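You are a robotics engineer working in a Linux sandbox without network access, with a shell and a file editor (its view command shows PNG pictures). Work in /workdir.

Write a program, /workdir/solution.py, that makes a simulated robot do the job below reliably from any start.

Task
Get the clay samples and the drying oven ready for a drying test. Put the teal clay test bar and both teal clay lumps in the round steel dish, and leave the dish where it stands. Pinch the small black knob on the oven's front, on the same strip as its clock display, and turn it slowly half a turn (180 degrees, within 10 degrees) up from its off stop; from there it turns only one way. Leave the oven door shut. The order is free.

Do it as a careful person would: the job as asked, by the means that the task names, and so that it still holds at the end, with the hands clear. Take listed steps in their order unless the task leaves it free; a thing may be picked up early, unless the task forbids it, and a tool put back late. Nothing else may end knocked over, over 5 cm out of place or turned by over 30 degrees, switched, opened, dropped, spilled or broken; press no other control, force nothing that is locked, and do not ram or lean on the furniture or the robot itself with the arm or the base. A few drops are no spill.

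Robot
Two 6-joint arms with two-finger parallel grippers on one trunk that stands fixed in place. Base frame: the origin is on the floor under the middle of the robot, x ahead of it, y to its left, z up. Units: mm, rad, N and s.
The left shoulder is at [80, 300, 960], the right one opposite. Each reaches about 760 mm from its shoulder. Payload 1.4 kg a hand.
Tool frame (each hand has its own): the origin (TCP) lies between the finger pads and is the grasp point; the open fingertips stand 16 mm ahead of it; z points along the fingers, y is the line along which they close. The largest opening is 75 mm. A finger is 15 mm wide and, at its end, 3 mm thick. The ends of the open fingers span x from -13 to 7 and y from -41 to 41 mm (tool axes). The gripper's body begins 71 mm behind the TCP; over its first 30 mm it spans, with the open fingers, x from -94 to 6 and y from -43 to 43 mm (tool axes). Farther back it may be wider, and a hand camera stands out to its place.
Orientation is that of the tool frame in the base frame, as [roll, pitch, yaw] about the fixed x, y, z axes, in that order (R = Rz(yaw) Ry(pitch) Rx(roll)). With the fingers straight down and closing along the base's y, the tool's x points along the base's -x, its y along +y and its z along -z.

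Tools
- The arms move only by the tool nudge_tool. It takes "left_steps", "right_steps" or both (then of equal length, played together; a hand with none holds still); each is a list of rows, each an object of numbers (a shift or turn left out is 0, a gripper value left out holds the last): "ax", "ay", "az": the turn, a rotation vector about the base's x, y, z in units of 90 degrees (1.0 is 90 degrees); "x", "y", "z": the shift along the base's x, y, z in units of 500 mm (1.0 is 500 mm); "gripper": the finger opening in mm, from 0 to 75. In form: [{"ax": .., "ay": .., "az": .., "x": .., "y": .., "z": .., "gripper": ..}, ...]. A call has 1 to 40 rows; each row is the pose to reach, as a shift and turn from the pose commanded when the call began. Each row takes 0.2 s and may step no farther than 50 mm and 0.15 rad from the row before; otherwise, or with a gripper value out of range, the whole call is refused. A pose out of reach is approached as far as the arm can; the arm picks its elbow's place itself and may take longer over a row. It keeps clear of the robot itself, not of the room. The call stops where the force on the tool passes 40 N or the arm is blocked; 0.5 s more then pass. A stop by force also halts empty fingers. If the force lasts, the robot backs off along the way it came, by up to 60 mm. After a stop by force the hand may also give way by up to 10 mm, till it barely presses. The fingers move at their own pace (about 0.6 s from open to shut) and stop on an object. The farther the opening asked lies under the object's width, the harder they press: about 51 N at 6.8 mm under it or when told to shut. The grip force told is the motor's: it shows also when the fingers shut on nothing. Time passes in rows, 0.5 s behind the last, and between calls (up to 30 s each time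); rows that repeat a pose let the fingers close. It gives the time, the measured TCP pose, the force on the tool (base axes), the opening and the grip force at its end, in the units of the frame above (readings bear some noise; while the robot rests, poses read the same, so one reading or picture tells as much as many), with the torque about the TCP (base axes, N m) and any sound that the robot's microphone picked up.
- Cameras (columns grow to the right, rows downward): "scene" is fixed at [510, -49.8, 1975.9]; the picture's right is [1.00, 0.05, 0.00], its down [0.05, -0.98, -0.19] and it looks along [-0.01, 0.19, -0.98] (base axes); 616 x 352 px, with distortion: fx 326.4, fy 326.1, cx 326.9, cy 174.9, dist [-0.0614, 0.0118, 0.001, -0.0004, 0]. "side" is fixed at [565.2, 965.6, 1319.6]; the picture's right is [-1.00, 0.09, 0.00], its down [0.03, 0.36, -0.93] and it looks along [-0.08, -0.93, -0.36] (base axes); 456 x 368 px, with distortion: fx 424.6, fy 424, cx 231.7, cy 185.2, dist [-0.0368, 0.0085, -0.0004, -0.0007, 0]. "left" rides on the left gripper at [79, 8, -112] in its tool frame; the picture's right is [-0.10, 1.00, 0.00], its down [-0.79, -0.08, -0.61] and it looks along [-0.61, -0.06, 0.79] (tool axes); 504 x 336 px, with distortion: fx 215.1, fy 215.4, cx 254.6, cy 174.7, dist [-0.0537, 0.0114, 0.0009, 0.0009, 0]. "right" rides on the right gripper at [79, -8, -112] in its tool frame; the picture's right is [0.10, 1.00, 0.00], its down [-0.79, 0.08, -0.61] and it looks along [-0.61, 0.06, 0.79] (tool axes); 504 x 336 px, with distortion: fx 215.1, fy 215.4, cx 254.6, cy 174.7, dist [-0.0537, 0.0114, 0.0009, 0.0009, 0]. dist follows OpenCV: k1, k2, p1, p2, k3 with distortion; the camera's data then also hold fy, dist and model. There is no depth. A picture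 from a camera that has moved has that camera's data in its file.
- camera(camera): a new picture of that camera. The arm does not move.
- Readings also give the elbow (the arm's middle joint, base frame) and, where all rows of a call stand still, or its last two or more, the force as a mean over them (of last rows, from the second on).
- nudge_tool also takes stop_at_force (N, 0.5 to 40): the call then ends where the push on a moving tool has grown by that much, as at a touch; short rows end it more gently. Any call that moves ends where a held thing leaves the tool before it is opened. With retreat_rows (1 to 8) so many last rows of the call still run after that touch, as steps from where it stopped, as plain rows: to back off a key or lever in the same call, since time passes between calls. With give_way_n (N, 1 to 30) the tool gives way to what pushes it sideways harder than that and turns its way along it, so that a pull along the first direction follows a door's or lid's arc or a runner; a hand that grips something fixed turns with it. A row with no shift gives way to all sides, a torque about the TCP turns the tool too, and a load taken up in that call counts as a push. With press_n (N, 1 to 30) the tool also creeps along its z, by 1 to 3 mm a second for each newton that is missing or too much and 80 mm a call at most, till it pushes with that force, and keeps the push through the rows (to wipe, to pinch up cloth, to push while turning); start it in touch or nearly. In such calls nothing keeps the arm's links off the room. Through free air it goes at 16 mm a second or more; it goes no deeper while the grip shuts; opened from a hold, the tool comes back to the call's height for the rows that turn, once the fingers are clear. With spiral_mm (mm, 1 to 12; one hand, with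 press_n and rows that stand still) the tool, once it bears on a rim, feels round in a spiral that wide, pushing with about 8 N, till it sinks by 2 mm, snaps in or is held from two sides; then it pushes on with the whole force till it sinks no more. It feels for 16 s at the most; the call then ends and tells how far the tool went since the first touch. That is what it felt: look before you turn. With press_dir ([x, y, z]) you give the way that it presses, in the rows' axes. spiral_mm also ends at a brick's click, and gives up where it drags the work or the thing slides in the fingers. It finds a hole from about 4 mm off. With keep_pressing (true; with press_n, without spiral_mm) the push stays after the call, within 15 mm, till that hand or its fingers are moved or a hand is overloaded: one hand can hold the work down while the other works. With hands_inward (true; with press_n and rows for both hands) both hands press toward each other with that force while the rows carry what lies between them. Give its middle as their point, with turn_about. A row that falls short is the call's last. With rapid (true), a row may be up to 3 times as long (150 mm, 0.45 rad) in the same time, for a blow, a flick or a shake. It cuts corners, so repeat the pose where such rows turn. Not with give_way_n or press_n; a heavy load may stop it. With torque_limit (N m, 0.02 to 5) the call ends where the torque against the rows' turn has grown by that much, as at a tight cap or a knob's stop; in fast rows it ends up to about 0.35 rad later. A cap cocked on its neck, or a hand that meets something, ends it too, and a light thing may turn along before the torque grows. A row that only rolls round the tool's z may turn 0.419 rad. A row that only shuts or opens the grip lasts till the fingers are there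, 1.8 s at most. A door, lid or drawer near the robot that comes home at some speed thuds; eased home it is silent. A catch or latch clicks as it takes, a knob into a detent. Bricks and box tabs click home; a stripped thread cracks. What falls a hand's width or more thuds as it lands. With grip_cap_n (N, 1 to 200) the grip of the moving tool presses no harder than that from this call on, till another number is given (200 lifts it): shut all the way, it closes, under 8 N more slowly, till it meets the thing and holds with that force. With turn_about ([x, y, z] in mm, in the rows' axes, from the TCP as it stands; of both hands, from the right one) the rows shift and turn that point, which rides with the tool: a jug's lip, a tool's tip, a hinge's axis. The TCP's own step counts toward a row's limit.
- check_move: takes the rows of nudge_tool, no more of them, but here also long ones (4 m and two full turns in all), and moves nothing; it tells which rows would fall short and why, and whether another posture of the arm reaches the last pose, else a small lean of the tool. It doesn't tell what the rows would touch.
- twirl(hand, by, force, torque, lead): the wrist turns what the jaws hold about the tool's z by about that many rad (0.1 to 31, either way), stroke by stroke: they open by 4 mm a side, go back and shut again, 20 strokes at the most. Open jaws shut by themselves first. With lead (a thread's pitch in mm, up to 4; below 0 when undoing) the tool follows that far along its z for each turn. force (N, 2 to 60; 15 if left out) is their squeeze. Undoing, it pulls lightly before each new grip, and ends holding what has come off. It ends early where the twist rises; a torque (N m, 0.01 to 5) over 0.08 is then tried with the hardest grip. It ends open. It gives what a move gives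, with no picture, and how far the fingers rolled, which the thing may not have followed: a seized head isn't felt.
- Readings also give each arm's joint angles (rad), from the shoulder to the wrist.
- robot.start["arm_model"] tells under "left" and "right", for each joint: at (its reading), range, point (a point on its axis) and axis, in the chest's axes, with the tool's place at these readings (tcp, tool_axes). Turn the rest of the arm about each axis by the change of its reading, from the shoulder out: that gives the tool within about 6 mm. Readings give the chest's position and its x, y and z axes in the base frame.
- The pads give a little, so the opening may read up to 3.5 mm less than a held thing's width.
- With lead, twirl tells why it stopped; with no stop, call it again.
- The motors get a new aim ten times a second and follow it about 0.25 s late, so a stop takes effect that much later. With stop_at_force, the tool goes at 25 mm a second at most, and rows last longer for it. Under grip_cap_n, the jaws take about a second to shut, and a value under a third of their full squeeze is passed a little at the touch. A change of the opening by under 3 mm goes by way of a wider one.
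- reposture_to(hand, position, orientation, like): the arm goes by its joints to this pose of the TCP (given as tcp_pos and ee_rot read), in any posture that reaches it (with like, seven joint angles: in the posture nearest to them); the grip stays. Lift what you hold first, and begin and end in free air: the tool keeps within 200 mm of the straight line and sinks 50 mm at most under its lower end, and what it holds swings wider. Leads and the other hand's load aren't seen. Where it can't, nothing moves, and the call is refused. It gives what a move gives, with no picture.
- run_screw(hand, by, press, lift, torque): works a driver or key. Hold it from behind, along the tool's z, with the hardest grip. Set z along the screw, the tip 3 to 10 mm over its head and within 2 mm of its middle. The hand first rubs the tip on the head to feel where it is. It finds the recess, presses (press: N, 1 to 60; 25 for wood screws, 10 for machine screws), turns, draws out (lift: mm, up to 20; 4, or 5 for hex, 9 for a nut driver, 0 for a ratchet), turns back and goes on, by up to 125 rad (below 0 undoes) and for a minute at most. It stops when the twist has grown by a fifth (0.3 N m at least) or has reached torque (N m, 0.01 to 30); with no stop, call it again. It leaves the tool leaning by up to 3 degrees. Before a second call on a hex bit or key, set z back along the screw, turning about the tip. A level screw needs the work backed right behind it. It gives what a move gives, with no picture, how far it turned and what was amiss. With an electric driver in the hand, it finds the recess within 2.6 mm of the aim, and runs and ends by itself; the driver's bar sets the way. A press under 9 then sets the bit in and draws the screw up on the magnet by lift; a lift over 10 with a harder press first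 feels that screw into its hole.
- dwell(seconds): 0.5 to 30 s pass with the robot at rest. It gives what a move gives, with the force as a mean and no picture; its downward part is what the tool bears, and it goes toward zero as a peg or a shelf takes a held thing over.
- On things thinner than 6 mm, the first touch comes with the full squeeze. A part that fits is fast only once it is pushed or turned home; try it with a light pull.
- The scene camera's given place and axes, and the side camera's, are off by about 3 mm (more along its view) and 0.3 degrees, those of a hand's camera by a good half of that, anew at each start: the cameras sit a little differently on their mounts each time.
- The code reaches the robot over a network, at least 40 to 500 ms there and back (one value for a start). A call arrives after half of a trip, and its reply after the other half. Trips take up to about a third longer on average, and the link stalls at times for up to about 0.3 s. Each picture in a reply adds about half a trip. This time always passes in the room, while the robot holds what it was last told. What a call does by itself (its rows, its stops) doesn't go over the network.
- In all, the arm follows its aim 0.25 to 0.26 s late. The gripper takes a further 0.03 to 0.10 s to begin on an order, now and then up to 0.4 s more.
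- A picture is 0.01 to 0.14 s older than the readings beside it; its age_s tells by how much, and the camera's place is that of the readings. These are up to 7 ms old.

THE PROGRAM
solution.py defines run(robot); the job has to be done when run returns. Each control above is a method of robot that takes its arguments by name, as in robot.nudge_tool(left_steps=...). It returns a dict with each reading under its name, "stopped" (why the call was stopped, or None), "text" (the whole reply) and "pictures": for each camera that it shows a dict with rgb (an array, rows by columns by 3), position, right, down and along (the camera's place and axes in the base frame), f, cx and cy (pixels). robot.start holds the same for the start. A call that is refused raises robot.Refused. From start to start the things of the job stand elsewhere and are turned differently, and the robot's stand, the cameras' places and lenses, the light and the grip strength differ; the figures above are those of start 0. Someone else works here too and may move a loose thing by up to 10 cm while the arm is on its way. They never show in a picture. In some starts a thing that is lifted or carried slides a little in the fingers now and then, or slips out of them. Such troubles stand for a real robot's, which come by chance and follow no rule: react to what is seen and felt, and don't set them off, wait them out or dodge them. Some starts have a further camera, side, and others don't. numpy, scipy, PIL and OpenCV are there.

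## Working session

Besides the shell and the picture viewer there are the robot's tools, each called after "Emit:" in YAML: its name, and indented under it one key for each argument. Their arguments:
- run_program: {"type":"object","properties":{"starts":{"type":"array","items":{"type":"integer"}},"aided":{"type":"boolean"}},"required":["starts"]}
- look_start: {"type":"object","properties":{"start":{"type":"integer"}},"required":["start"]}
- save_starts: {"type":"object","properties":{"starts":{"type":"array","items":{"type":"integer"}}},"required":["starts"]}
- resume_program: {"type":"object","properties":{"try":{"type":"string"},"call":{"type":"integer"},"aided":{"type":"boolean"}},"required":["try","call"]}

Start 0 reads:
clock: 0.0
left_tcp_pos: [398.0, 299.4, 887.1]
left_ee_rot: [3.134, 0.005, 3.131]
left_ft_force: [0.3, 0.0, -0.4]
left_moment: [-0.03, 0.04, 0.02]
left_gripper_width: 74.9
left_finger_force: 0.0
left_joint angles: [0.005, 0.464, 0.0, 1.621, 1.051, 1.578, -0.005]
left_elbow: [198.0, 298.9, 1196.0]
right_tcp_pos: [398.1, -300.1, 885.6]
right_ee_rot: [-3.135, 0.005, -3.134]
right_ft_force: [-0.6, -0.3, -0.4]
right_moment: [-0.01, -0.05, -0.03]
right_gripper_width: 74.9
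right_finger_force: 0.0
right_joint angles: [0.003, 0.464, 0.0, 1.628, 1.044, 1.578, -0.003]
right_elbow: [198.0, -300.0, 1195.9]
chest position: [0.0, -0.0, 960.0]
chest axes: [[1.0, 0.0, 0.0], [0.0, 1.0, 0.0], [0.0, 0.0, 1.0]]
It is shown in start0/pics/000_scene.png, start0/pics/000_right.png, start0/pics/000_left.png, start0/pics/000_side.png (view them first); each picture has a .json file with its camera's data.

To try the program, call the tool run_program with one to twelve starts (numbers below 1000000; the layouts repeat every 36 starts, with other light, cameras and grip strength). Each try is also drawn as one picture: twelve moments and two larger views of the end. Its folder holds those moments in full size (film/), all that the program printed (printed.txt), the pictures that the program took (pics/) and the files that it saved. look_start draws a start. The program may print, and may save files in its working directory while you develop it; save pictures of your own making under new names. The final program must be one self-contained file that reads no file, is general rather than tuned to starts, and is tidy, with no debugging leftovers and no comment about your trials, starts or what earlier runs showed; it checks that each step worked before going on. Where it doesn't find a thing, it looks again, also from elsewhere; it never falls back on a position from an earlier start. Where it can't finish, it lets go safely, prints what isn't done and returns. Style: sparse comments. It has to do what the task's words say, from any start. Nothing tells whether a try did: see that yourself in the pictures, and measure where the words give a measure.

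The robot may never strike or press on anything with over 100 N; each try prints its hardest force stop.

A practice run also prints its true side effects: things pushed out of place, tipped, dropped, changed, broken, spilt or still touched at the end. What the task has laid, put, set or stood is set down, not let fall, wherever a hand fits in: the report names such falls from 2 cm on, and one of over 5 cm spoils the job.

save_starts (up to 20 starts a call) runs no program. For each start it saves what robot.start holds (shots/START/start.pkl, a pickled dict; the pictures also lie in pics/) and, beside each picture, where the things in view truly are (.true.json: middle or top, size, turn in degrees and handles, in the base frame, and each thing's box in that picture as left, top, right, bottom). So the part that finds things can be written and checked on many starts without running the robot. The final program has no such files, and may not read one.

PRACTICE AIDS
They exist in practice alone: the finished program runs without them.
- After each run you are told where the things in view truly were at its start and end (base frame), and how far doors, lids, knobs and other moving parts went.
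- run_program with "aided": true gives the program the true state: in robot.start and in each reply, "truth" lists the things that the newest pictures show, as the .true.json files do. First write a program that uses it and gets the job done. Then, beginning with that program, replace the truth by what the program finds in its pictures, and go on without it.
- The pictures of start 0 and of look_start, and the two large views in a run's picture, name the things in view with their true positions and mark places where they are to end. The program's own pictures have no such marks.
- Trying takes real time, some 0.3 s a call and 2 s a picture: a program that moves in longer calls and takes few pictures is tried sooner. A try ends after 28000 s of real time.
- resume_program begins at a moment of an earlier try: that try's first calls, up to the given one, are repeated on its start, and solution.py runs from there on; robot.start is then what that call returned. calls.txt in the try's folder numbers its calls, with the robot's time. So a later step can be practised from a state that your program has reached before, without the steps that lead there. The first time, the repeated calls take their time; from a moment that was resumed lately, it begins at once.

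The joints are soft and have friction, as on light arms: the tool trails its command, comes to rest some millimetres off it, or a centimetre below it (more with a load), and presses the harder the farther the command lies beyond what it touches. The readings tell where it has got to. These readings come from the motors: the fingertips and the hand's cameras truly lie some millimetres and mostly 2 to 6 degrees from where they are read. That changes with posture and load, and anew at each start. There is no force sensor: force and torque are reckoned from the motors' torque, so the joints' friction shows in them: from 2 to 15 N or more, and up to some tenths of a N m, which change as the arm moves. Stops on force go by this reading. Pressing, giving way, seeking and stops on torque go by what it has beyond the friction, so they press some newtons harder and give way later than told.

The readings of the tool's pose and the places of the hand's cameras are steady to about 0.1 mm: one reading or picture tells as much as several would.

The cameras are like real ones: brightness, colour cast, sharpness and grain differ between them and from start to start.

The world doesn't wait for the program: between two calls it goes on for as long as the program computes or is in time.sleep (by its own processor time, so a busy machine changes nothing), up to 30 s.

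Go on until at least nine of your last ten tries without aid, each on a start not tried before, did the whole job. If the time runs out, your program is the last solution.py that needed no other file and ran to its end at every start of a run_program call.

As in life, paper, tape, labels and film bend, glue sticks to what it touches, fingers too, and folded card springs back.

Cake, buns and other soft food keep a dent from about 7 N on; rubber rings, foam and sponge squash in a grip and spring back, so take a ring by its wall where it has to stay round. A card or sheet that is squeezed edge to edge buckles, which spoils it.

```bash
cd /workdir; ls -laR . | head -60; for f in start0/pics/*.json; do echo $f; cat $f; echo; done; python3 -c "import cv2, numpy, scipy, sys; print(cv2.__version__, numpy.__version__, scipy.__version__, sys.version)"; nproc; free -g
```

```text
.:
total 16
drwxr-xr-x  4 agent agent 4096 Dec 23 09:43 .
drwxr-xr-x 22 root  root  4096 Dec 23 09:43 ..
drwxr-xr-x  2 agent agent 4096 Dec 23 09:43 pics
drwxr-xr-x  3 agent agent 4096 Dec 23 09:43 start0

./pics:
total 8
drwxr-xr-x 2 agent agent 4096 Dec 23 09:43 .
drwxr-xr-x 4 agent agent 4096 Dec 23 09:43 ..

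./start0:
total 12
drwxr-xr-x 3 agent agent 4096 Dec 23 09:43 .
drwxr-xr-x 4 agent agent 4096 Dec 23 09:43 ..
drwxr-xr-x 2 agent agent 4096 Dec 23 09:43 pics

./start0/pics:
total 932
drwxr-xr-x 2 agent agent   4096 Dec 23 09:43 .
drwxr-xr-x 3 agent agent   4096 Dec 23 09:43 ..
-rw-r--r-- 1 agent agent    273 Jan  1  1970 000_left.json
-rw-r--r-- 1 agent agent 199901 Jan  1  1970 000_left.png
-rw-r--r-- 1 agent agent    273 Jan  1  1970 000_right.json
-rw-r--r-- 1 agent agent 214249 Jan  1  1970 000_right.png
-rw-r--r-- 1 agent agent    273 Jan  1  1970 000_scene.json
-rw-r--r-- 1 agent agent 255168 Jan  1  1970 000_scene.png
-rw-r--r-- 1 agent agent    276 Jan  1  1970 000_side.json
-rw-r--r-- 1 agent agent 251791 Jan  1  1970 000_side.png
start0/pics/000_left.json
{"position": [318.6, 307.7, 998.5], "right": [0.1073, 0.9942, 0.0069], "down": [0.7835, -0.0888, 0.6149], "along": [0.612, -0.0606, -0.7885], "f": 215.1, "cx": 254.6, "cy": 174.7, "fy": 215.4, "dist": [-0.0537, 0.0114, 0.0009, 0.0009, 0], "model": "radial", "age_s": 0.021}
start0/pics/000_right.json
{"position": [318.8, -306.5, 997.8], "right": [-0.1046, 0.9944, -0.008], "down": [0.7829, 0.0873, 0.6159], "along": [0.6132, 0.0581, -0.7877], "f": 215.1, "cx": 254.6, "cy": 174.7, "fy": 215.4, "dist": [-0.0537, 0.0114, 0.0009, 0.0009, 0], "model": "radial", "age_s": 0.04}
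start0/pics/000_scene.json
{"position": [510.0, -49.8, 1975.9], "right": [0.9986, 0.0534, 0.0], "down": [0.0524, -0.9813, -0.1853], "along": [-0.0099, 0.1851, -0.9827], "f": 326.4, "cx": 326.9, "cy": 174.9, "fy": 326.1, "dist": [-0.0614, 0.0118, 0.001, -0.0004, 0], "model": "radial", "age_s": 0.046}
start0/pics/000_side.json
{"position": [565.2, 965.6, 1319.6], "right": [-0.9959, 0.0901, 0.0], "down": [0.0323, 0.3576, -0.9333], "along": [-0.0841, -0.9295, -0.3591], "f": 424.6, "cx": 231.7, "cy": 185.2, "fy": 424.0, "dist": [-0.0368, 0.0085, -0.0004, -0.0007, 0], "model": "radial", "age_s": 0.054}
4.12.0 2.3.5 1.16.1 3.13.15 (main, Aug  5 2026, 12:25:43) [GCC 15.3.0]
2
               total        used        free      shared  buff/cache   available
Mem:               3           0           3           0           0           3
Swap:              0           0           0
```

View /workdir/start0/pics/000_scene.png

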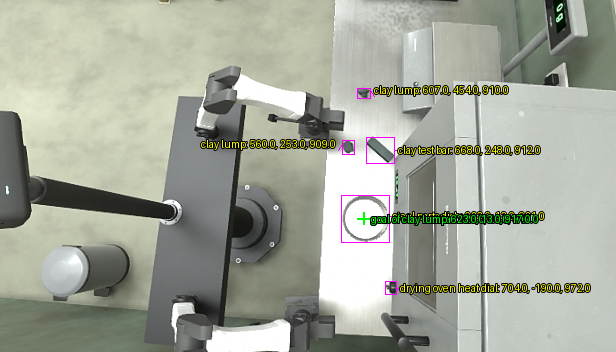

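View /workdir/start0/pics/000_right.png

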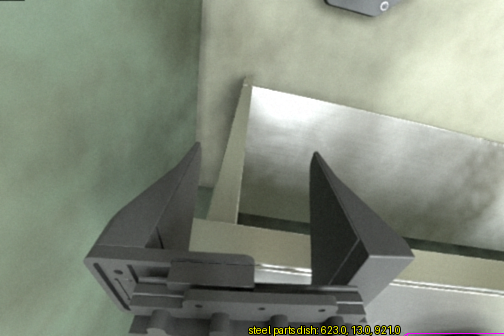

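View /workdir/start0/pics/000_left.png

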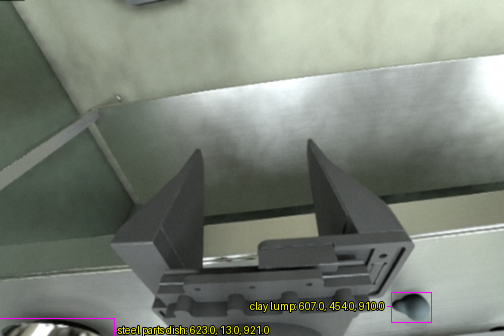

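View /workdir/start0/pics/000_side.png

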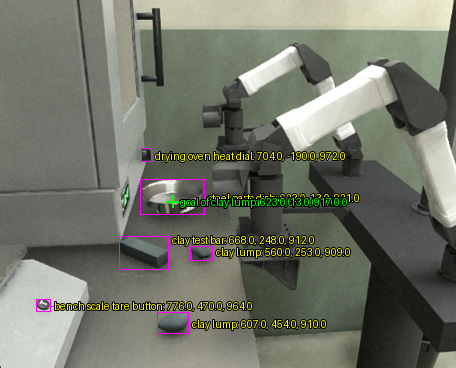

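Emit:
save_starts:
  starts: [0,1,2,3,4,5,6,7,8,9,10,11,12,13,14,15,16,17,18,19]

```text
shots/0: start.pkl, pics/000_scene.true.json, pics/000_right.true.json, pics/000_left.true.json, pics/000_side.true.json
shots/1: start.pkl, pics/000_scene.true.json, pics/000_right.true.json, pics/000_left.true.json, pics/000_side.true.json
shots/2: start.pkl, pics/000_scene.true.json, pics/000_right.true.json, pics/000_left.true.json, pics/000_side.true.json
shots/3: start.pkl, pics/000_scene.true.json, pics/000_right.true.json, pics/000_left.true.json, pics/000_side.true.json
shots/4: start.pkl, pics/000_scene.true.json, pics/000_right.true.json, pics/000_left.true.json, pics/000_side.true.json
shots/5: start.pkl, pics/000_scene.true.json, pics/000_right.true.json, pics/000_left.true.json, pics/000_side.true.json
shots/6: start.pkl, pics/000_scene.true.json, pics/000_right.true.json, pics/000_left.true.json, pics/000_side.true.json
shots/7: start.pkl, pics/000_scene.true.json, pics/000_right.true.json, pics/000_left.true.json, pics/000_side.true.json
shots/8: start.pkl, pics/000_scene.true.json, pics/000_right.true.json, pics/000_left.true.json, pics/000_side.true.json
shots/9: start.pkl, pics/000_scene.true.json, pics/000_right.true.json, pics/000_left.true.json, pics/000_side.true.json
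shots/10: start.pkl, pics/000_scene.true.json, pics/000_right.true.json, pics/000_left.true.json, pics/000_side.true.json
shots/11: start.pkl, pics/000_scene.true.json, pics/000_right.true.json, pics/000_left.true.json, pics/000_side.true.json
shots/12: start.pkl, pics/000_scene.true.json, pics/000_right.true.json, pics/000_left.true.json, pics/000_side.true.json
shots/13: start.pkl, pics/000_scene.true.json, pics/000_right.true.json, pics/000_left.true.json, pics/000_side.true.json
shots/14: start.pkl, pics/000_scene.true.json, pics/000_right.true.json, pics/000_left.true.json, pics/000_side.true.json
shots/15: start.pkl, pics/000_scene.true.json, pics/000_right.true.json, pics/000_left.true.json, pics/000_side.true.json
shots/16: start.pkl, pics/000_scene.true.json, pics/000_right.true.json, pics/000_left.true.json, pics/000_side.true.json
shots/17: start.pkl, pics/000_scene.true.json, pics/000_right.true.json, pics/000_left.true.json, pics/000_side.true.json
shots/18: start.pkl, pics/000_scene.true.json, pics/000_right.true.json, pics/000_left.true.json, pics/000_side.true.json
shots/19: start.pkl, pics/000_scene.true.json, pics/000_right.true.json, pics/000_left.true.json, pics/000_side.true.json
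```

Emit:
look_start:
  start: 1

```text
clock: 0.0
left_tcp_pos: [398.5, 300.4, 885.4]
left_ee_rot: [-3.133, 0.007, -3.141]
left_ft_force: [-0.2, -0.6, 0.1]
left_moment: [-0.02, 0.03, 0.0]
left_gripper_width: 75.0
left_finger_force: 0.2
left_joint angles: [-0.005, 0.466, 0.0, 1.627, 1.044, 1.562, -0.005]
left_elbow: [199.0, 300.9, 1196.0]
right_tcp_pos: [397.2, -297.7, 884.0]
right_ee_rot: [3.136, 0.0, -3.131]
right_ft_force: [-0.9, 0.3, -0.5]
right_moment: [0.02, -0.02, 0.0]
right_gripper_width: 75.0
right_finger_force: 0.1
right_joint angles: [0.005, 0.468, 0.0, 1.628, 1.044, 1.566, -0.005]
right_elbow: [199.0, -298.9, 1196.0]
chest position: [-0.1, -0.0, 959.9]
chest axes: [[1.0, 0.0, 0.0], [0.0, 1.0, 0.0], [0.0, 0.0, 1.0]]
pictures: runs/002_start1/pics/000_scene.png, runs/002_start1/pics/000_right.png, runs/002_start1/pics/000_left.png, runs/002_start1/pics/000_side.png
```

Emit:
save_starts:
  starts: [20,21,22,23,24,25,26,27,28,29,30,31,32,33,34,35,36,37,38,39]

```text
shots/20: start.pkl, pics/000_scene.true.json, pics/000_right.true.json, pics/000_left.true.json, pics/000_side.true.json
shots/21: start.pkl, pics/000_scene.true.json, pics/000_right.true.json, pics/000_left.true.json, pics/000_side.true.json
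shots/22: start.pkl, pics/000_scene.true.json, pics/000_right.true.json, pics/000_left.true.json, pics/000_side.true.json
shots/23: start.pkl, pics/000_scene.true.json, pics/000_right.true.json, pics/000_left.true.json, pics/000_side.true.json
shots/24: start.pkl, pics/000_scene.true.json, pics/000_right.true.json, pics/000_left.true.json, pics/000_side.true.json
shots/25: start.pkl, pics/000_scene.true.json, pics/000_right.true.json, pics/000_left.true.json, pics/000_side.true.json
shots/26: start.pkl, pics/000_scene.true.json, pics/000_right.true.json, pics/000_left.true.json, pics/000_side.true.json
shots/27: start.pkl, pics/000_scene.true.json, pics/000_right.true.json, pics/000_left.true.json, pics/000_side.true.json
shots/28: start.pkl, pics/000_scene.true.json, pics/000_right.true.json, pics/000_left.true.json, pics/000_side.true.json
shots/29: start.pkl, pics/000_scene.true.json, pics/000_right.true.json, pics/000_left.true.json, pics/000_side.true.json
shots/30: start.pkl, pics/000_scene.true.json, pics/000_right.true.json, pics/000_left.true.json, pics/000_side.true.json
shots/31: start.pkl, pics/000_scene.true.json, pics/000_right.true.json, pics/000_left.true.json, pics/000_side.true.json
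shots/32: start.pkl, pics/000_scene.true.json, pics/000_right.true.json, pics/000_left.true.json, pics/000_side.true.json
shots/33: start.pkl, pics/000_scene.true.json, pics/000_right.true.json, pics/000_left.true.json, pics/000_side.true.json
shots/34: start.pkl, pics/000_scene.true.json, pics/000_right.true.json, pics/000_left.true.json, pics/000_side.true.json
shots/35: start.pkl, pics/000_scene.true.json, pics/000_right.true.json, pics/000_left.true.json, pics/000_side.true.json
shots/36: start.pkl, pics/000_scene.true.json, pics/000_right.true.json, pics/000_left.true.json, pics/000_side.true.json
shots/37: start.pkl, pics/000_scene.true.json, pics/000_right.true.json, pics/000_left.true.json, pics/000_side.true.json
shots/38: start.pkl, pics/000_scene.true.json, pics/000_right.true.json, pics/000_left.true.json, pics/000_side.true.json
shots/39: start.pkl, pics/000_scene.true.json, pics/000_right.true.json, pics/000_left.true.json, pics/000_side.true.json
```

```bash
cd /workdir; ls shots/0 shots/0/pics; cat shots/0/pics/000_scene.true.json; echo; cat shots/0/pics/000_side.true.json; echo; python3 -c "
import pickle, pprint
d=pickle.load(open('shots/0/start.pkl','rb'))
for k,v in d.items():
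    if k=='pictures':
        for c,p in v.items(): print(c, {kk:(vv if kk!='rgb' else vv.shape) for kk,vv in p.items()})
    else: print(k, ':', v)
"
```

```text
shots/0:
pics
start.pkl

shots/0/pics:
000_left.json
000_left.png
000_left.true.json
000_right.json
000_right.png
000_right.true.json
000_scene.json
000_scene.png
000_scene.true.json
000_side.json
000_side.png
000_side.true.json
{"time_s": 0.0, "things": [{"name": "clay test bar", "centre": [668.0, 248.0, 912.0], "size": [100.0, 30.0, 25.0], "yaw": -40.0, "tilt": 0, "foot_top_z": [900.0, 925.0], "box": [366, 137, 394, 163]}, {"name": "steel parts dish", "centre": [623.0, 13.0, 921.0], "size": [150.0, 146.0, 42.0], "yaw": -36.0, "tilt": 0, "foot_top_z": [900.0, 942.0], "box": [341, 195, 389, 242]}, {"name": "clay lump", "centre": [560.0, 253.0, 909.0], "size": [45.0, 38.0, 28.0], "yaw": -79.0, "tilt": 22, "foot_top_z": [886.0, 932.0], "box": [342, 140, 354, 154]}, {"name": "clay lump", "centre": [607.0, 454.0, 910.0], "size": [45.0, 38.0, 28.0], "yaw": 19.0, "tilt": 26, "foot_top_z": [888.0, 932.0], "box": [357, 88, 370, 98]}, {"name": "drying oven heat dial", "centre": [704.0, -190.0, 972.0], "handles": [[705.0, -190.0, 972.0]], "moves": "turns", "axis": [1.0, 0.0, 0.0], "pivot": [715.0, -190.0, 972.0], "now": 0.0, "shut_open": [0.0, 270.0], "box": [385, 281, 396, 294]}, {"name": "bench scale tare button", "centre": [776.0, 470.0, 964.0], "handles": [[776.0, 470.0, 966.0]], "moves": "slides", "axis": [0.51, 0.0, -0.86], "now": -0.0, "shut_open": [0.0, 2.0]}]}
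{"time_s": 0.0, "things": [{"name": "clay test bar", "centre": [668.0, 248.0, 912.0], "size": [100.0, 30.0, 25.0], "yaw": -40.0, "tilt": 0, "foot_top_z": [900.0, 925.0], "box": [119, 236, 168, 269]}, {"name": "steel parts dish", "centre": [623.0, 13.0, 921.0], "size": [150.0, 146.0, 42.0], "yaw": -36.0, "tilt": 0, "foot_top_z": [900.0, 942.0], "box": [140, 179, 204, 214]}, {"name": "clay lump", "centre": [560.0, 253.0, 909.0], "size": [45.0, 38.0, 28.0], "yaw": -79.0, "tilt": 22, "foot_top_z": [886.0, 932.0], "box": [190, 246, 212, 260]}, {"name": "clay lump", "centre": [607.0, 454.0, 910.0], "size": [45.0, 38.0, 28.0], "yaw": 19.0, "tilt": 26, "foot_top_z": [888.0, 932.0], "box": [157, 312, 188, 333]}, {"name": "drying oven heat dial", "centre": [704.0, -190.0, 972.0], "handles": [[705.0, -190.0, 972.0]], "moves": "turns", "axis": [1.0, 0.0, 0.0], "pivot": [715.0, -190.0, 972.0], "now": 0.0, "shut_open": [0.0, 270.0], "box": [141, 148, 151, 161]}, {"name": "bench scale tare button", "centre": [776.0, 470.0, 964.0], "handles": [[776.0, 470.0, 966.0]], "moves": "slides", "axis": [0.51, 0.0, -0.86], "now": -0.0, "shut_open": [0.0, 2.0], "box": [36, 299, 50, 311]}]}
stopped : None
text : clock: 0.0
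left_tcp_pos: [398.0, 299.4, 887.1]
left_ee_rot: [3.134, 0.005, 3.131]
left_ft_force: [0.3, 0.0, -0.4]
left_moment: [-0.03, 0.04, 0.02]
left_gripper_width: 74.9
left_finger_force: 0.0
left_joint angles: [0.005, 0.464, 0.0, 1.621, 1.051, 1.578, -0.005]
left_elbow: [198.0, 298.9, 1196.0]
right_tcp_pos: [398.1, -300.1, 885.6]
right_ee_rot: [-3.135, 0.005, -3.134]
right_ft_force: [-0.6, -0.3, -0.4]
right_moment: [-0.01, -0.05, -0.03]
right_gripper_width: 74.9
right_finger_force: 0.0
right_joint angles: [0.003, 0.464, 0.0, 1.628, 1.044, 1.578, -0.003]
right_elbow: [198.0, -300.0, 1195.9]
chest position: [0.0, -0.0, 960.0]
chest axes: [[1.0, 0.0, 0.0], [0.0, 1.0, 0.0], [0.0, 0.0, 1.0]]
clock : 0.0
left_tcp_pos : [398.0, 299.4, 887.1]
left_ee_rot : [3.134, 0.005, 3.131]
left_ft_force : [0.3, 0.0, -0.4]
left_moment : [-0.03, 0.04, 0.02]
left_gripper_width : 74.9
left_finger_force : 0.0
left_joint angles : [0.005, 0.464, 0.0, 1.621, 1.051, 1.578, -0.005]
left_elbow : [198.0, 298.9, 1196.0]
right_tcp_pos : [398.1, -300.1, 885.6]
right_ee_rot : [-3.135, 0.005, -3.134]
right_ft_force : [-0.6, -0.3, -0.4]
right_moment : [-0.01, -0.05, -0.03]
right_gripper_width : 74.9
right_finger_force : 0.0
right_joint angles : [0.003, 0.464, 0.0, 1.628, 1.044, 1.578, -0.003]
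right_elbow : [198.0, -300.0, 1195.9]
chest position : [0.0, -0.0, 960.0]
chest axes : [[1.0, 0.0, 0.0], [0.0, 1.0, 0.0], [0.0, 0.0, 1.0]]
scene {'position': array([ 510. ,  -49.8, 1975.9]), 'right': array([0.9986, 0.0534, 0.    ]), 'down': array([ 0.0524, -0.9813, -0.1853]), 'along': array([-0.0099,  0.1851, -0.9827]), 'f': 326.4, 'cx': 326.9, 'cy': 174.9, 'fy': 326.1, 'dist': array([-0.0614,  0.0118,  0.001 , -0.0004,  0.    ]), 'model': 'radial', 'age_s': 0.046, 'rgb': (352, 616, 3)}
right {'position': array([ 318.8, -306.5,  997.8]), 'right': array([-0.1046,  0.9944, -0.008 ]), 'down': array([0.7829, 0.0873, 0.6159]), 'along': array([ 0.6132,  0.0581, -0.7877]), 'f': 215.1, 'cx': 254.6, 'cy': 174.7, 'fy': 215.4, 'dist': array([-0.0537,  0.0114,  0.0009,  0.0009,  0.    ]), 'model': 'radial', 'age_s': 0.04, 'rgb': (336, 504, 3)}
left {'position': array([318.6, 307.7, 998.5]), 'right': array([0.1073, 0.9942, 0.0069]), 'down': array([ 0.7835, -0.0888,  0.6149]), 'along': array([ 0.612 , -0.0606, -0.7885]), 'f': 215.1, 'cx': 254.6, 'cy': 174.7, 'fy': 215.4, 'dist': array([-0.0537,  0.0114,  0.0009,  0.0009,  0.    ]), 'model': 'radial', 'age_s': 0.021, 'rgb': (336, 504, 3)}
side {'position': array([ 565.2,  965.6, 1319.6]), 'right': array([-0.9959,  0.0901,  0.    ]), 'down': array([ 0.0323,  0.3576, -0.9333]), 'along': array([-0.0841, -0.9295, -0.3591]), 'f': 424.6, 'cx': 231.7, 'cy': 185.2, 'fy': 424.0, 'dist': array([-0.0368,  0.0085, -0.0004, -0.0007,  0.    ]), 'model': 'radial', 'age_s': 0.054, 'rgb': (368, 456, 3)}
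arm_model : {'left': {'at': [0.00611, 0.46391, 0.0, 1.62193, 1.05086, 1.5776, -0.00489], 'range': [[-2.58309, 3.01942], [-1.53589, 2.05949], [0.0, 0.0], [0.03491, 3.05433], [-1.53589, 1.53589], [0.03491, 3.10669], [-2.05949, 2.05949]], 'point': [[60.0, 300.0, -40.9], [80.0, 299.9, 0.0], [80.0, 299.9, 0.0], [198.1, 299.1, 236.1], [440.9, 297.6, 167.6], [480.8, 297.4, 93.8], [441.4, 297.9, 58.3]], 'axis': [[0.0, 0.0, -1.0], [0.0061, 1.0, 0.0], [0.0, 0.0, 0.0], [0.0061, 1.0, 0.0], [0.0061, 1.0, 0.0], [1.0, -0.0061, 0.0048], [-0.0049, -0.0068, 1.0]], 'slides': [False, False, False, False, False, False, False], 'tcp': [398.1, 299.3, -72.9], 'tool_axes': [[-0.9999, 0.011, -0.0048], [0.011, 0.9999, 0.0069], [0.0049, 0.0068, -1.0]]}, 'right': {'at': [0.00332, 0.46408, 0.0, 1.62752, 1.04388, 1.57743, -0.00332], 'range': [[-2.58309, 3.01942], [-1.53589, 2.05949], [0.0, 0.0], [0.03491, 3.05433], [-1.53589, 1.53589], [0.03491, 3.10669], [-2.05949, 2.05949]], 'point': [[60.0, -300.0, -40.9], [80.0, -299.9, 0.0], [80.0, -299.9, 0.0], [198.2, -299.5, 236.1], [440.5, -298.7, 166.2], [480.5, -298.6, 92.4], [441.2, -299.0, 56.9]], 'axis': [[0.0, 0.0, 1.0], [-0.0032, 1.0, 0.0], [0.0, 0.0, 0.0], [-0.0032, 1.0, 0.0], [-0.0032, 1.0, 0.0], [-1.0, -0.0032, -0.0061], [0.0061, -0.0065, -1.0]], 'slides': [False, False, False, False, False, False, False], 'tcp': [398.0, -300.1, -74.4], 'tool_axes': [[-1.0, -0.0066, -0.0061], [-0.0066, 1.0, -0.0066], [0.0061, -0.0065, -1.0]]}}
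```

```bash
cd /workdir; cat > tools_list.py <<'E'
import json,glob,pickle
import numpy as np
for s in range(40):
    t={}
    out=[]
    seen=set()
    for c in ['scene','side','left','right']:
        try: j=json.load(open(f'shots/{s}/pics/000_{c}.true.json'))
        except: print(s,'no',c); continue
        for th in j['things']:
            k=(th['name'],tuple(th['centre']))
            if k in seen: continue
            seen.add(k)
            out.append(th)
    d=pickle.load(open(f'shots/{s}/start.pkl','rb'))
    print(s,'cam',d['scene']['position'] if 'scene' in d else d['pictures']['scene']['position'], 'ltcp', d['left_tcp_pos'])
    print('    '+' | '.join(f"{th['name'].replace('clay ','').replace('steel parts ','').replace('drying oven ','')} {[int(x) for x in th['centre']]} {th.get('yaw',th.get('axis'))}" for th in out))
E
python3 tools_list.py; python3 -c "
import pickle
d=pickle.load(open('/workdir/shots/0/start.pkl','rb'));print(d.keys())"
```

```text
0 cam [ 510.   -49.8 1975.9] ltcp [398.0, 299.4, 887.1]
    test bar [668, 248, 912] -40.0 | dish [623, 13, 921] -36.0 | lump [560, 253, 909] -79.0 | lump [607, 454, 910] 19.0 | heat dial [704, -190, 972] [1.0, 0.0, 0.0] | bench scale tare button [776, 470, 964] [0.51, 0.0, -0.86]
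1 cam [ 482.7 -285.3 1850.1] ltcp [398.5, 300.4, 885.4]
    test bar [646, 100, 912] -179.0 | dish [584, -72, 921] 19.0 | lump [641, 193, 909] 32.0 | lump [565, 203, 910] 156.0 | heat dial [704, -190, 972] [1.0, 0.0, 0.0] | bench scale tare button [776, 470, 964] [0.51, 0.0, -0.86]
2 cam [ 302.8  321.9 2058.5] ltcp [158.8, 532.9, 980.6]
    test bar [448, 515, 912] -22.0 | dish [586, 268, 921] -29.0 | lump [253, 601, 909] -22.0 | lump [321, 626, 910] 31.0 | heat dial [667, 328, 972] [0.71, 0.71, 0.0] | bench scale tare button [252, 846, 964] [0.36, 0.36, -0.86]
3 cam [ 276.5  111.8 1899.7] ltcp [396.8, 300.7, 885.0]
    test bar [583, 104, 912] -157.0 | dish [581, -92, 921] -20.0 | lump [655, 350, 909] 9.0 | lump [667, 223, 910] 109.0 | heat dial [704, -190, 972] [1.0, 0.0, 0.0] | bench scale tare button [776, 470, 964] [0.51, 0.0, -0.86]
4 cam [ 304.6   34.3 1890.1] ltcp [397.2, 299.6, 885.1]
    test bar [538, 26, 912] 9.0 | dish [575, -222, 921] 8.0 | lump [646, 281, 909] 76.0 | lump [653, 147, 910] 129.0 | heat dial [704, -190, 972] [1.0, 0.0, 0.0] | bench scale tare button [776, 470, 964] [0.51, 0.0, -0.86]
5 cam [ 343.9 -136.  1879.6] ltcp [397.6, 299.6, 885.6]
    test bar [587, 85, 912] 172.0 | dish [620, -86, 921] -59.0 | lump [553, 180, 909] 146.0 | lump [543, 289, 910] 82.0 | heat dial [704, -290, 972] [1.0, 0.0, 0.0] | bench scale tare button [776, 370, 964] [0.51, 0.0, -0.86]
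6 cam [ 427.4 -153.6 1882.9] ltcp [398.4, 303.0, 886.1]
    test bar [660, 60, 912] -123.0 | dish [563, -130, 921] -88.0 | lump [572, 150, 909] -33.0 | lump [539, 261, 910] -77.0 | heat dial [704, -240, 972] [1.0, 0.0, 0.0] | bench scale tare button [776, 420, 964] [0.51, 0.0, -0.86]
7 cam [ 600.2  321.7 1880.6] ltcp [397.5, 298.9, 885.2]
    test bar [673, 202, 912] 5.0 | dish [626, -132, 921] -102.0 | lump [565, 181, 909] -49.0 | lump [572, 332, 910] -50.0 | heat dial [704, -240, 972] [1.0, 0.0, 0.0]
8 cam [ 235.1  -60.8 1891.3] ltcp [397.6, 302.9, 886.1]
    test bar [560, 6, 912] 117.0 | dish [607, -194, 921] 56.0 | lump [644, 118, 909] 149.0 | lump [685, 326, 910] -49.0 | heat dial [704, -190, 972] [1.0, 0.0, 0.0] | bench scale tare button [776, 470, 964] [0.51, 0.0, -0.86]
9 cam [ 507.7  129.1 1944.6] ltcp [397.4, 298.7, 885.6]
    test bar [541, 47, 912] 174.0 | dish [583, -180, 921] 153.0 | lump [513, 203, 909] 113.0 | lump [656, 355, 910] -139.0 | heat dial [704, -290, 972] [1.0, 0.0, 0.0] | bench scale tare button [776, 370, 964] [0.51, 0.0, -0.86]
10 cam [ 552.6 -149.8 1881.4] ltcp [397.1, 299.5, 886.3]
    test bar [524, 119, 912] -143.0 | dish [585, -75, 921] 160.0 | lump [616, 245, 909] 103.0 | lump [667, 224, 910] -86.0 | heat dial [704, -190, 972] [1.0, 0.0, 0.0] | bench scale tare button [776, 470, 964] [0.51, 0.0, -0.86]
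11 cam [ 613.5  151.  1924.2] ltcp [397.7, 300.9, 885.8]
    test bar [563, 131, 912] -55.0 | dish [561, -162, 921] -72.0 | lump [542, 237, 909] 95.0 | lump [673, 333, 910] 78.0 | heat dial [704, -290, 972] [1.0, 0.0, 0.0] | bench scale tare button [776, 370, 964] [0.51, 0.0, -0.86]
12 cam [ 194.6 -116.5 2226.4] ltcp [396.5, 297.7, 885.4]
    test bar [600, -23, 912] 53.0 | dish [566, -260, 921] 169.0 | lump [605, 99, 909] 46.0 | lump [592, 243, 910] -75.0 | heat dial [704, -240, 972] [1.0, 0.0, 0.0] | bench scale tare button [776, 420, 964] [0.51, 0.0, -0.86]
13 cam [ 246.5   76.7 1881.1] ltcp [398.4, 302.5, 884.9]
    test bar [567, 109, 912] 178.0 | dish [574, -164, 921] 150.0 | lump [604, 29, 909] -29.0 | lump [683, 295, 910] 130.0 | heat dial [704, -240, 972] [1.0, 0.0, 0.0] | bench scale tare button [776, 420, 964] [0.51, 0.0, -0.86]
14 cam [ 648.  -299.7 1896.9] ltcp [397.3, 300.1, 885.2]
    test bar [514, -104, 912] 66.0 | dish [635, -315, 921] -162.0 | lump [612, -54, 909] 123.0 | lump [681, 8, 910] -97.0 | heat dial [704, -340, 972] [1.0, 0.0, 0.0]
15 cam [ 234.6   29.8 1954.8] ltcp [398.4, 299.1, 885.7]
    test bar [591, 152, 912] -149.0 | dish [596, -76, 921] -112.0 | lump [585, 290, 909] -122.0 | lump [587, 498, 910] 142.0 | heat dial [704, -190, 972] [1.0, 0.0, 0.0] | bench scale tare button [776, 470, 964] [0.51, 0.0, -0.86]
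16 cam [ 330.4 -288.2 1936.1] ltcp [397.9, 303.9, 885.3]
    test bar [527, -204, 912] 168.0 | dish [639, -382, 921] 74.0 | lump [681, -18, 909] 153.0 | lump [598, 0, 910] -17.0 | heat dial [704, -340, 972] [1.0, 0.0, 0.0] | bench scale tare button [776, 320, 964] [0.51, 0.0, -0.86]
17 cam [ 455.2  317.2 1875.3] ltcp [394.0, 302.1, 891.8]
    test bar [566, 156, 912] -102.0 | dish [648, -78, 921] 69.0 | lump [699, 209, 909] -30.0 | lump [662, 319, 910] -110.0 | heat dial [754, -240, 972] [1.0, 0.0, 0.0]
18 cam [ 517.1  134.3 1933.8] ltcp [397.9, 303.7, 885.6]
    test bar [713, 22, 912] -7.0 | dish [671, -113, 921] 116.0 | lump [601, 164, 909] -26.0 | lump [618, 306, 910] -125.0 | heat dial [754, -240, 972] [1.0, 0.0, 0.0]
19 cam [ 415.1  -67.1 1920.3] ltcp [397.2, 298.4, 885.3]
    test bar [604, 129, 912] 26.0 | dish [668, -82, 921] 126.0 | lump [650, 241, 909] 39.0 | lump [553, 319, 910] -51.0 | heat dial [754, -290, 972] [1.0, 0.0, 0.0] | bench scale tare button [826, 370, 964] [0.51, 0.0, -0.86]
20 cam [ 599.2 -325.  1908.9] ltcp [397.6, 303.1, 885.0]
    test bar [623, -74, 912] -27.0 | dish [561, -334, 921] 160.0 | lump [531, -104, 909] 81.0 | lump [542, 100, 910] 147.0 | heat dial [704, -290, 972] [1.0, 0.0, 0.0]
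21 cam [ 303.6  157.5 1864.7] ltcp [397.8, 300.5, 885.1]
    test bar [602, 5, 912] 27.0 | dish [625, -201, 921] -25.0 | lump [549, 159, 909] 6.0 | lump [678, 114, 910] 25.0 | heat dial [704, -290, 972] [1.0, 0.0, 0.0] | bench scale tare button [776, 370, 964] [0.51, 0.0, -0.86]
22 cam [ 432.3  -66.4 1920.3] ltcp [397.1, 300.6, 885.0]
    test bar [598, 68, 912] -136.0 | dish [668, -108, 921] 101.0 | lump [677, 228, 909] -13.0 | lump [619, 308, 910] 38.0 | heat dial [754, -290, 972] [1.0, 0.0, 0.0] | bench scale tare button [826, 370, 964] [0.51, 0.0, -0.86]
23 cam [ 598.7 -184.  1918.1] ltcp [396.1, 300.0, 884.9]
    test bar [632, 134, 912] 176.0 | dish [596, -81, 921] -167.0 | lump [616, 193, 909] 76.0 | lump [648, 386, 910] -129.0 | heat dial [704, -190, 972] [1.0, 0.0, 0.0] | bench scale tare button [776, 470, 964] [0.51, 0.0, -0.86]
24 cam [ 445.1 -144.6 1909. ] ltcp [396.1, 297.0, 886.8]
    test bar [673, -1, 912] -150.0 | dish [684, -216, 921] 75.0 | lump [565, 168, 909] -31.0 | lump [662, 250, 910] -44.0 | heat dial [754, -240, 972] [1.0, 0.0, 0.0]
25 cam [ 376.3  -42.7 1903. ] ltcp [397.2, 297.3, 885.3]
    test bar [567, 80, 912] -165.0 | dish [613, -134, 921] 163.0 | lump [646, 158, 909] 151.0 | lump [599, 301, 910] -157.0 | heat dial [704, -190, 972] [1.0, 0.0, 0.0] | bench scale tare button [776, 470, 964] [0.51, 0.0, -0.86]
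26 cam [ 422.7 -114.4 1934.7] ltcp [394.5, 299.5, 888.2]
    test bar [579, -48, 912] 7.0 | dish [607, -292, 921] -78.0 | lump [596, 23, 909] -11.0 | lump [622, 227, 910] -103.0 | heat dial [754, -290, 972] [1.0, 0.0, 0.0] | bench scale tare button [826, 370, 964] [0.51, 0.0, -0.86]
27 cam [ 639.1 -278.1 1889.8] ltcp [397.9, 299.8, 888.5]
    test bar [634, -34, 912] -108.0 | dish [601, -274, 921] -119.0 | lump [557, 45, 909] 166.0 | lump [579, 203, 910] 65.0 | heat dial [704, -340, 972] [1.0, 0.0, 0.0] | bench scale tare button [776, 320, 964] [0.51, 0.0, -0.86]
28 cam [ 487.9   44.4 1938.8] ltcp [397.4, 300.9, 885.6]
    test bar [661, -125, 912] -6.0 | dish [614, -279, 921] 142.0 | lump [531, -84, 909] 64.0 | lump [625, 138, 910] 122.0 | heat dial [704, -340, 972] [1.0, 0.0, 0.0] | bench scale tare button [776, 320, 964] [0.51, 0.0, -0.86]
29 cam [ 177.6  302.  2205.2] ltcp [398.4, 298.3, 886.3]
    test bar [608, 91, 912] 1.0 | dish [641, -53, 921] 167.0 | lump [534, 150, 909] 42.0 | lump [524, 341, 910] -24.0 | heat dial [704, -190, 972] [1.0, 0.0, 0.0] | bench scale tare button [776, 470, 964] [0.51, 0.0, -0.86]
30 cam [ 418.6  196.5 1896.1] ltcp [397.6, 302.7, 885.2]
    test bar [735, 87, 912] 87.0 | dish [689, -224, 921] -168.0 | lump [661, 87, 909] -123.0 | lump [675, 246, 910] 148.0 | heat dial [754, -240, 972] [1.0, 0.0, 0.0]
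31 cam [ 548.4   26.8 1916.8] ltcp [399.2, 298.1, 884.7]
    test bar [595, -72, 912] 157.0 | dish [553, -238, 921] -93.0 | lump [624, 17, 909] -65.0 | lump [513, 184, 910] 154.0 | heat dial [704, -290, 972] [1.0, 0.0, 0.0] | bench scale tare button [776, 370, 964] [0.51, 0.0, -0.86]
32 cam [ 551.5 -281.8 1878.5] ltcp [397.5, 300.3, 886.2]
    test bar [676, 165, 912] 38.0 | dish [588, -168, 921] -33.0 | lump [516, 314, 909] 147.0 | lump [660, 351, 910] 175.0 | heat dial [704, -240, 972] [1.0, 0.0, 0.0] | bench scale tare button [776, 420, 964] [0.51, 0.0, -0.86]
33 cam [ 530.    63.2 1944.2] ltcp [394.2, 303.5, 889.3]
    test bar [589, -70, 912] 20.0 | dish [596, -317, 921] 74.0 | lump [612, 162, 909] 45.0 | lump [671, 84, 910] -62.0 | heat dial [704, -240, 972] [1.0, 0.0, 0.0]
34 cam [ 446.6 -258.9 1858.8] ltcp [397.6, 300.9, 885.1]
    test bar [575, 136, 912] 126.0 | dish [596, -69, 921] 123.0 | lump [668, 211, 909] -173.0 | lump [592, 230, 910] 99.0 | heat dial [704, -190, 972] [1.0, 0.0, 0.0] | bench scale tare button [776, 470, 964] [0.51, 0.0, -0.86]
35 cam [ 309.    18.1 1919.4] ltcp [397.7, 299.7, 886.4]
    test bar [583, 63, 912] -129.0 | dish [574, -176, 921] 121.0 | lump [652, 269, 909] 72.0 | lump [636, 364, 910] 132.0 | heat dial [704, -240, 972] [1.0, 0.0, 0.0] | bench scale tare button [776, 420, 964] [0.51, 0.0, -0.86]
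36 cam [ 244.6  121.3 1938.2] ltcp [398.2, 300.3, 885.7]
    test bar [668, 248, 912] -40.0 | dish [623, 13, 921] -36.0 | lump [560, 253, 909] -79.0 | lump [607, 454, 910] 19.0 | heat dial [704, -190, 972] [1.0, 0.0, 0.0] | bench scale tare button [776, 470, 964] [0.51, 0.0, -0.86]
37 cam [ 217.5  -77.4 1846.1] ltcp [398.5, 303.0, 885.0]
    test bar [646, 100, 912] -179.0 | dish [584, -72, 921] 19.0 | lump [641, 193, 909] 32.0 | lump [565, 203, 910] 156.0 | heat dial [704, -190, 972] [1.0, 0.0, 0.0] | bench scale tare button [776, 470, 964] [0.51, 0.0, -0.86]
38 cam [ 312.8   98.6 2060.8] ltcp [157.6, 533.8, 980.3]
    test bar [448, 515, 912] -22.0 | dish [586, 268, 921] -29.0 | lump [253, 601, 909] -22.0 | lump [321, 626, 910] 31.0 | heat dial [667, 328, 972] [0.71, 0.71, 0.0]
39 cam [ 682.6 -250.1 1868.4] ltcp [396.6, 300.5, 884.9]
    test bar [583, 104, 912] -157.0 | dish [581, -92, 921] -20.0 | lump [655, 350, 909] 9.0 | lump [667, 223, 910] 109.0 | heat dial [704, -190, 972] [1.0, 0.0, 0.0] | bench scale tare button [776, 470, 964] [0.51, 0.0, -0.86]
dict_keys(['stopped', 'text', 'clock', 'left_tcp_pos', 'left_ee_rot', 'left_ft_force', 'left_moment', 'left_gripper_width', 'left_finger_force', 'left_joint angles', 'left_elbow', 'right_tcp_pos', 'right_ee_rot', 'right_ft_force', 'right_moment', 'right_gripper_width', 'right_finger_force', 'right_joint angles', 'right_elbow', 'chest position', 'chest axes', 'pictures', 'arm_model'])
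```

```bash
cd /workdir; mkdir -p view; cat > tools_mont.py <<'E'
import cv2, numpy as np, sys, pickle
def mont(ims, cols, w=None):
    h0=max(i.shape[0] for i in ims); w0=max(i.shape[1] for i in ims)
    rows=(len(ims)+cols-1)//cols
    M=np.zeros((rows*h0,cols*w0,3),np.uint8)
    for k,i in enumerate(ims):
        M[k//cols*h0:k//cols*h0+i.shape[0],k%cols*w0:k%cols*w0+i.shape[1]]=i
    return M
if __name__=='__main__':
    cam=sys.argv[1]; a=int(sys.argv[2]); b=int(sys.argv[3])
    ims=[]
    for s in range(a,b):
        d=pickle.load(open(f'shots/{s}/start.pkl','rb'))
        i=d['pictures'][cam]['rgb'][:,:,::-1].copy()
        cv2.putText(i,str(s),(5,20),0,0.7,(0,0,255),2)
        ims.append(i)
    cv2.imwrite('view/m.png',mont(ims,3))
E
python3 tools_mont.py scene 0 12
```

```text
(no output)
```

View /workdir/view/m.png

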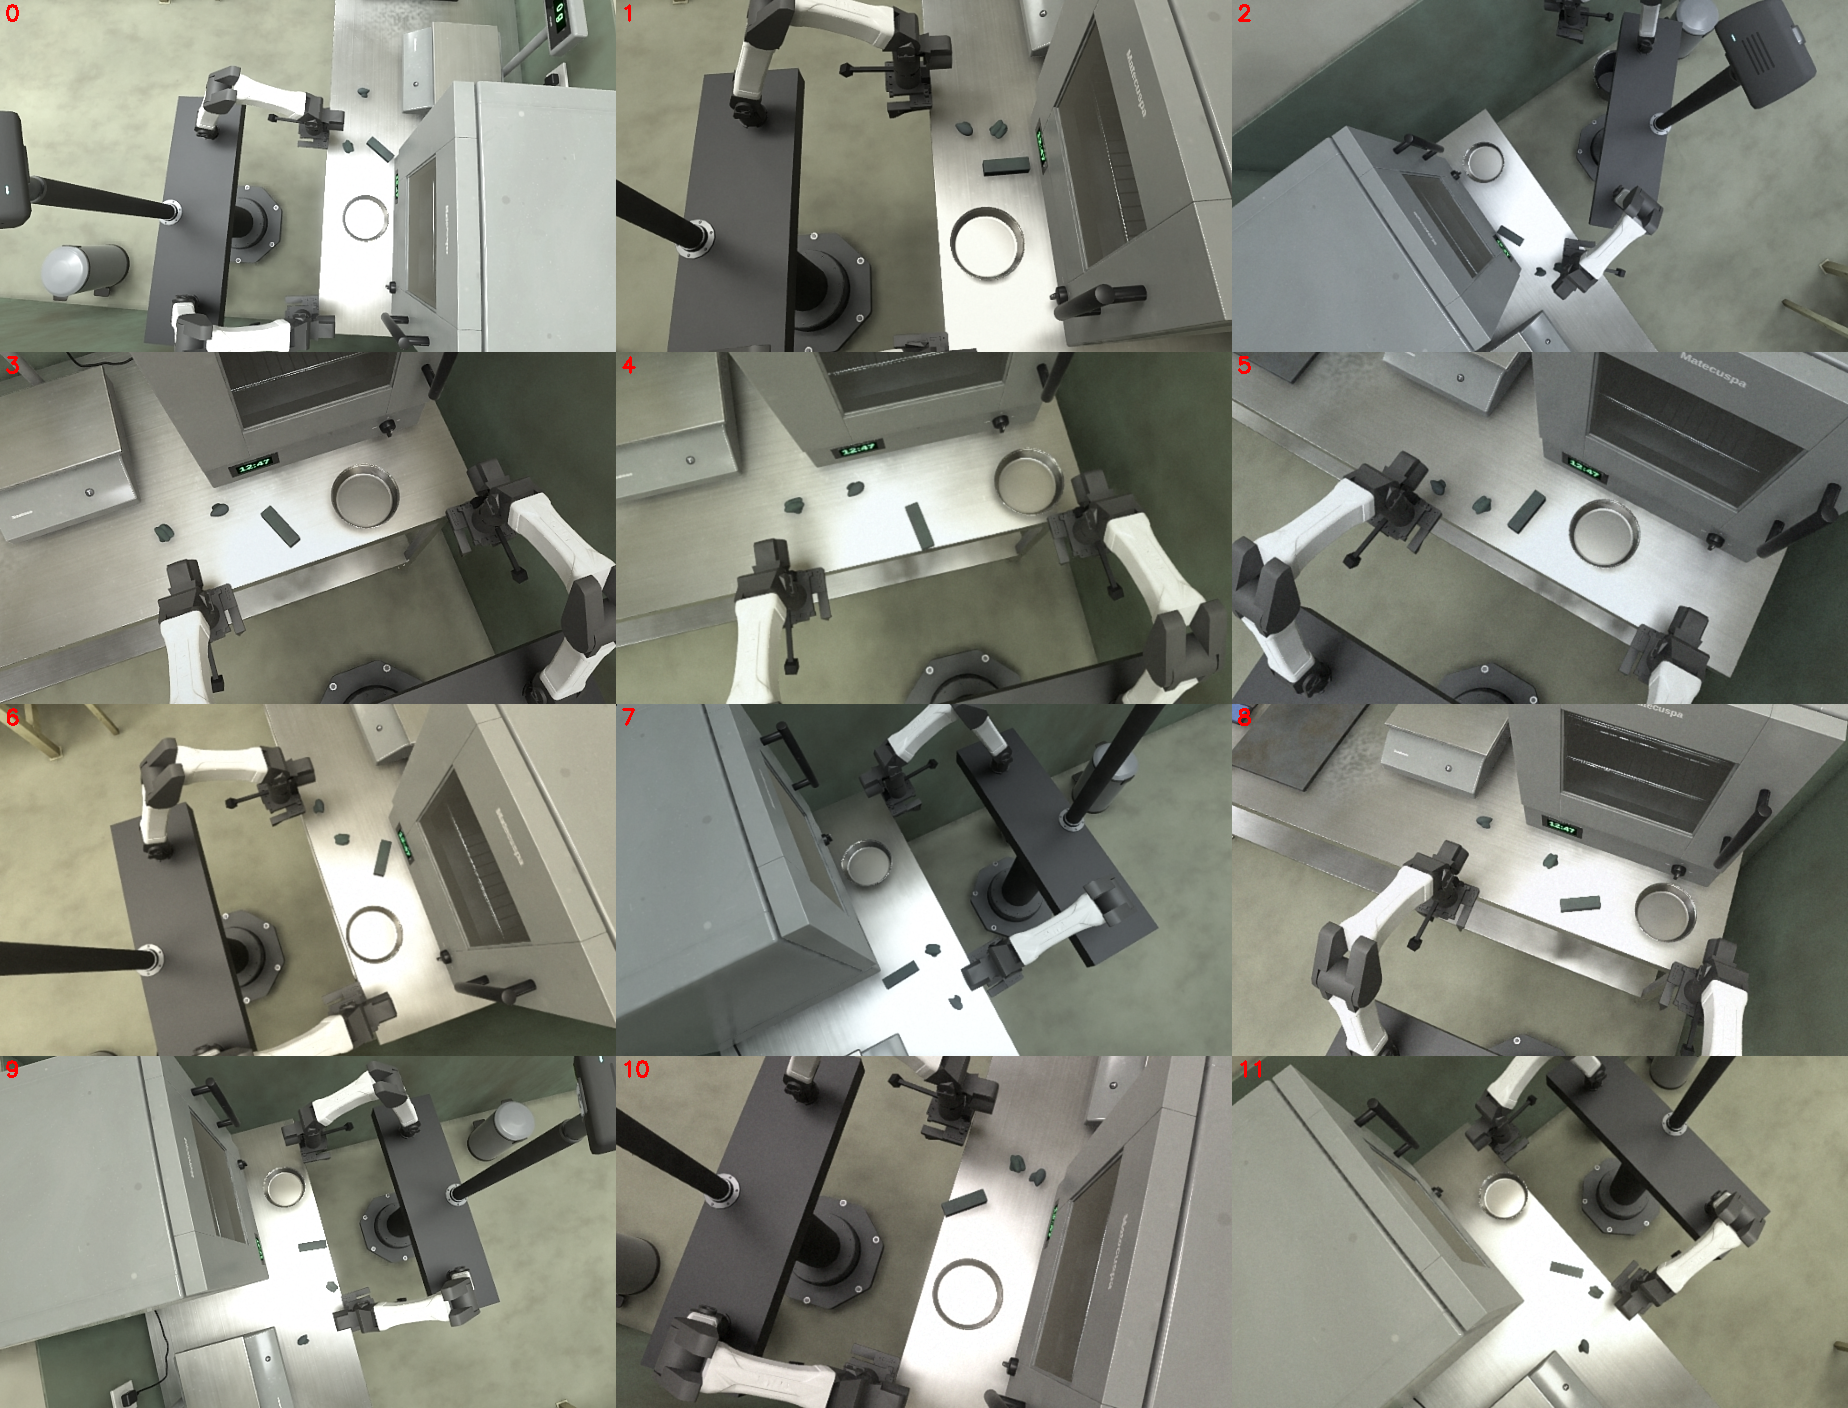

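```bash
cd /workdir; python3 tools_mont.py scene 12 24; cp view/m.png view/m1.png; python3 tools_mont.py scene 24 39; cp view/m.png view/m2.png; python3 tools_mont.py side 0 12; cp view/m.png view/m3.png; cat shots/2/start.pkl | python3 -c "
import sys,pickle
d=pickle.load(sys.stdin.buffer); print(d['text'])"
```

```text
clock: 0.0
left_tcp_pos: [158.8, 532.9, 980.6]
left_ee_rot: [-3.128, -0.005, -3.138]
left_ft_force: [-0.1, 0.0, -0.2]
left_moment: [0.01, 0.02, 0.0]
left_gripper_width: 75.1
left_finger_force: 0.0
left_joint angles: [-1.023, 0.017, 0.0, 1.808, 1.33, 1.567, -1.019]
left_elbow: [72.8, 321.1, 1224.0]
right_tcp_pos: [308.7, -300.4, 885.2]
right_ee_rot: [3.136, 0.015, 3.14]
right_ft_force: [0.7, -0.3, 0.8]
right_moment: [0.03, -0.01, 0.03]
right_gripper_width: 75.1
right_finger_force: 0.0
right_joint angles: [-0.005, 0.136, 0.0, 2.063, 0.927, 1.566, -0.003]
right_elbow: [115.9, -300.1, 1222.0]
chest position: [0.3, 0.1, 960.0]
chest axes: [[1.0, 0.0, 0.0], [0.0, 1.0, 0.0], [0.0, 0.0, 1.0]]
```

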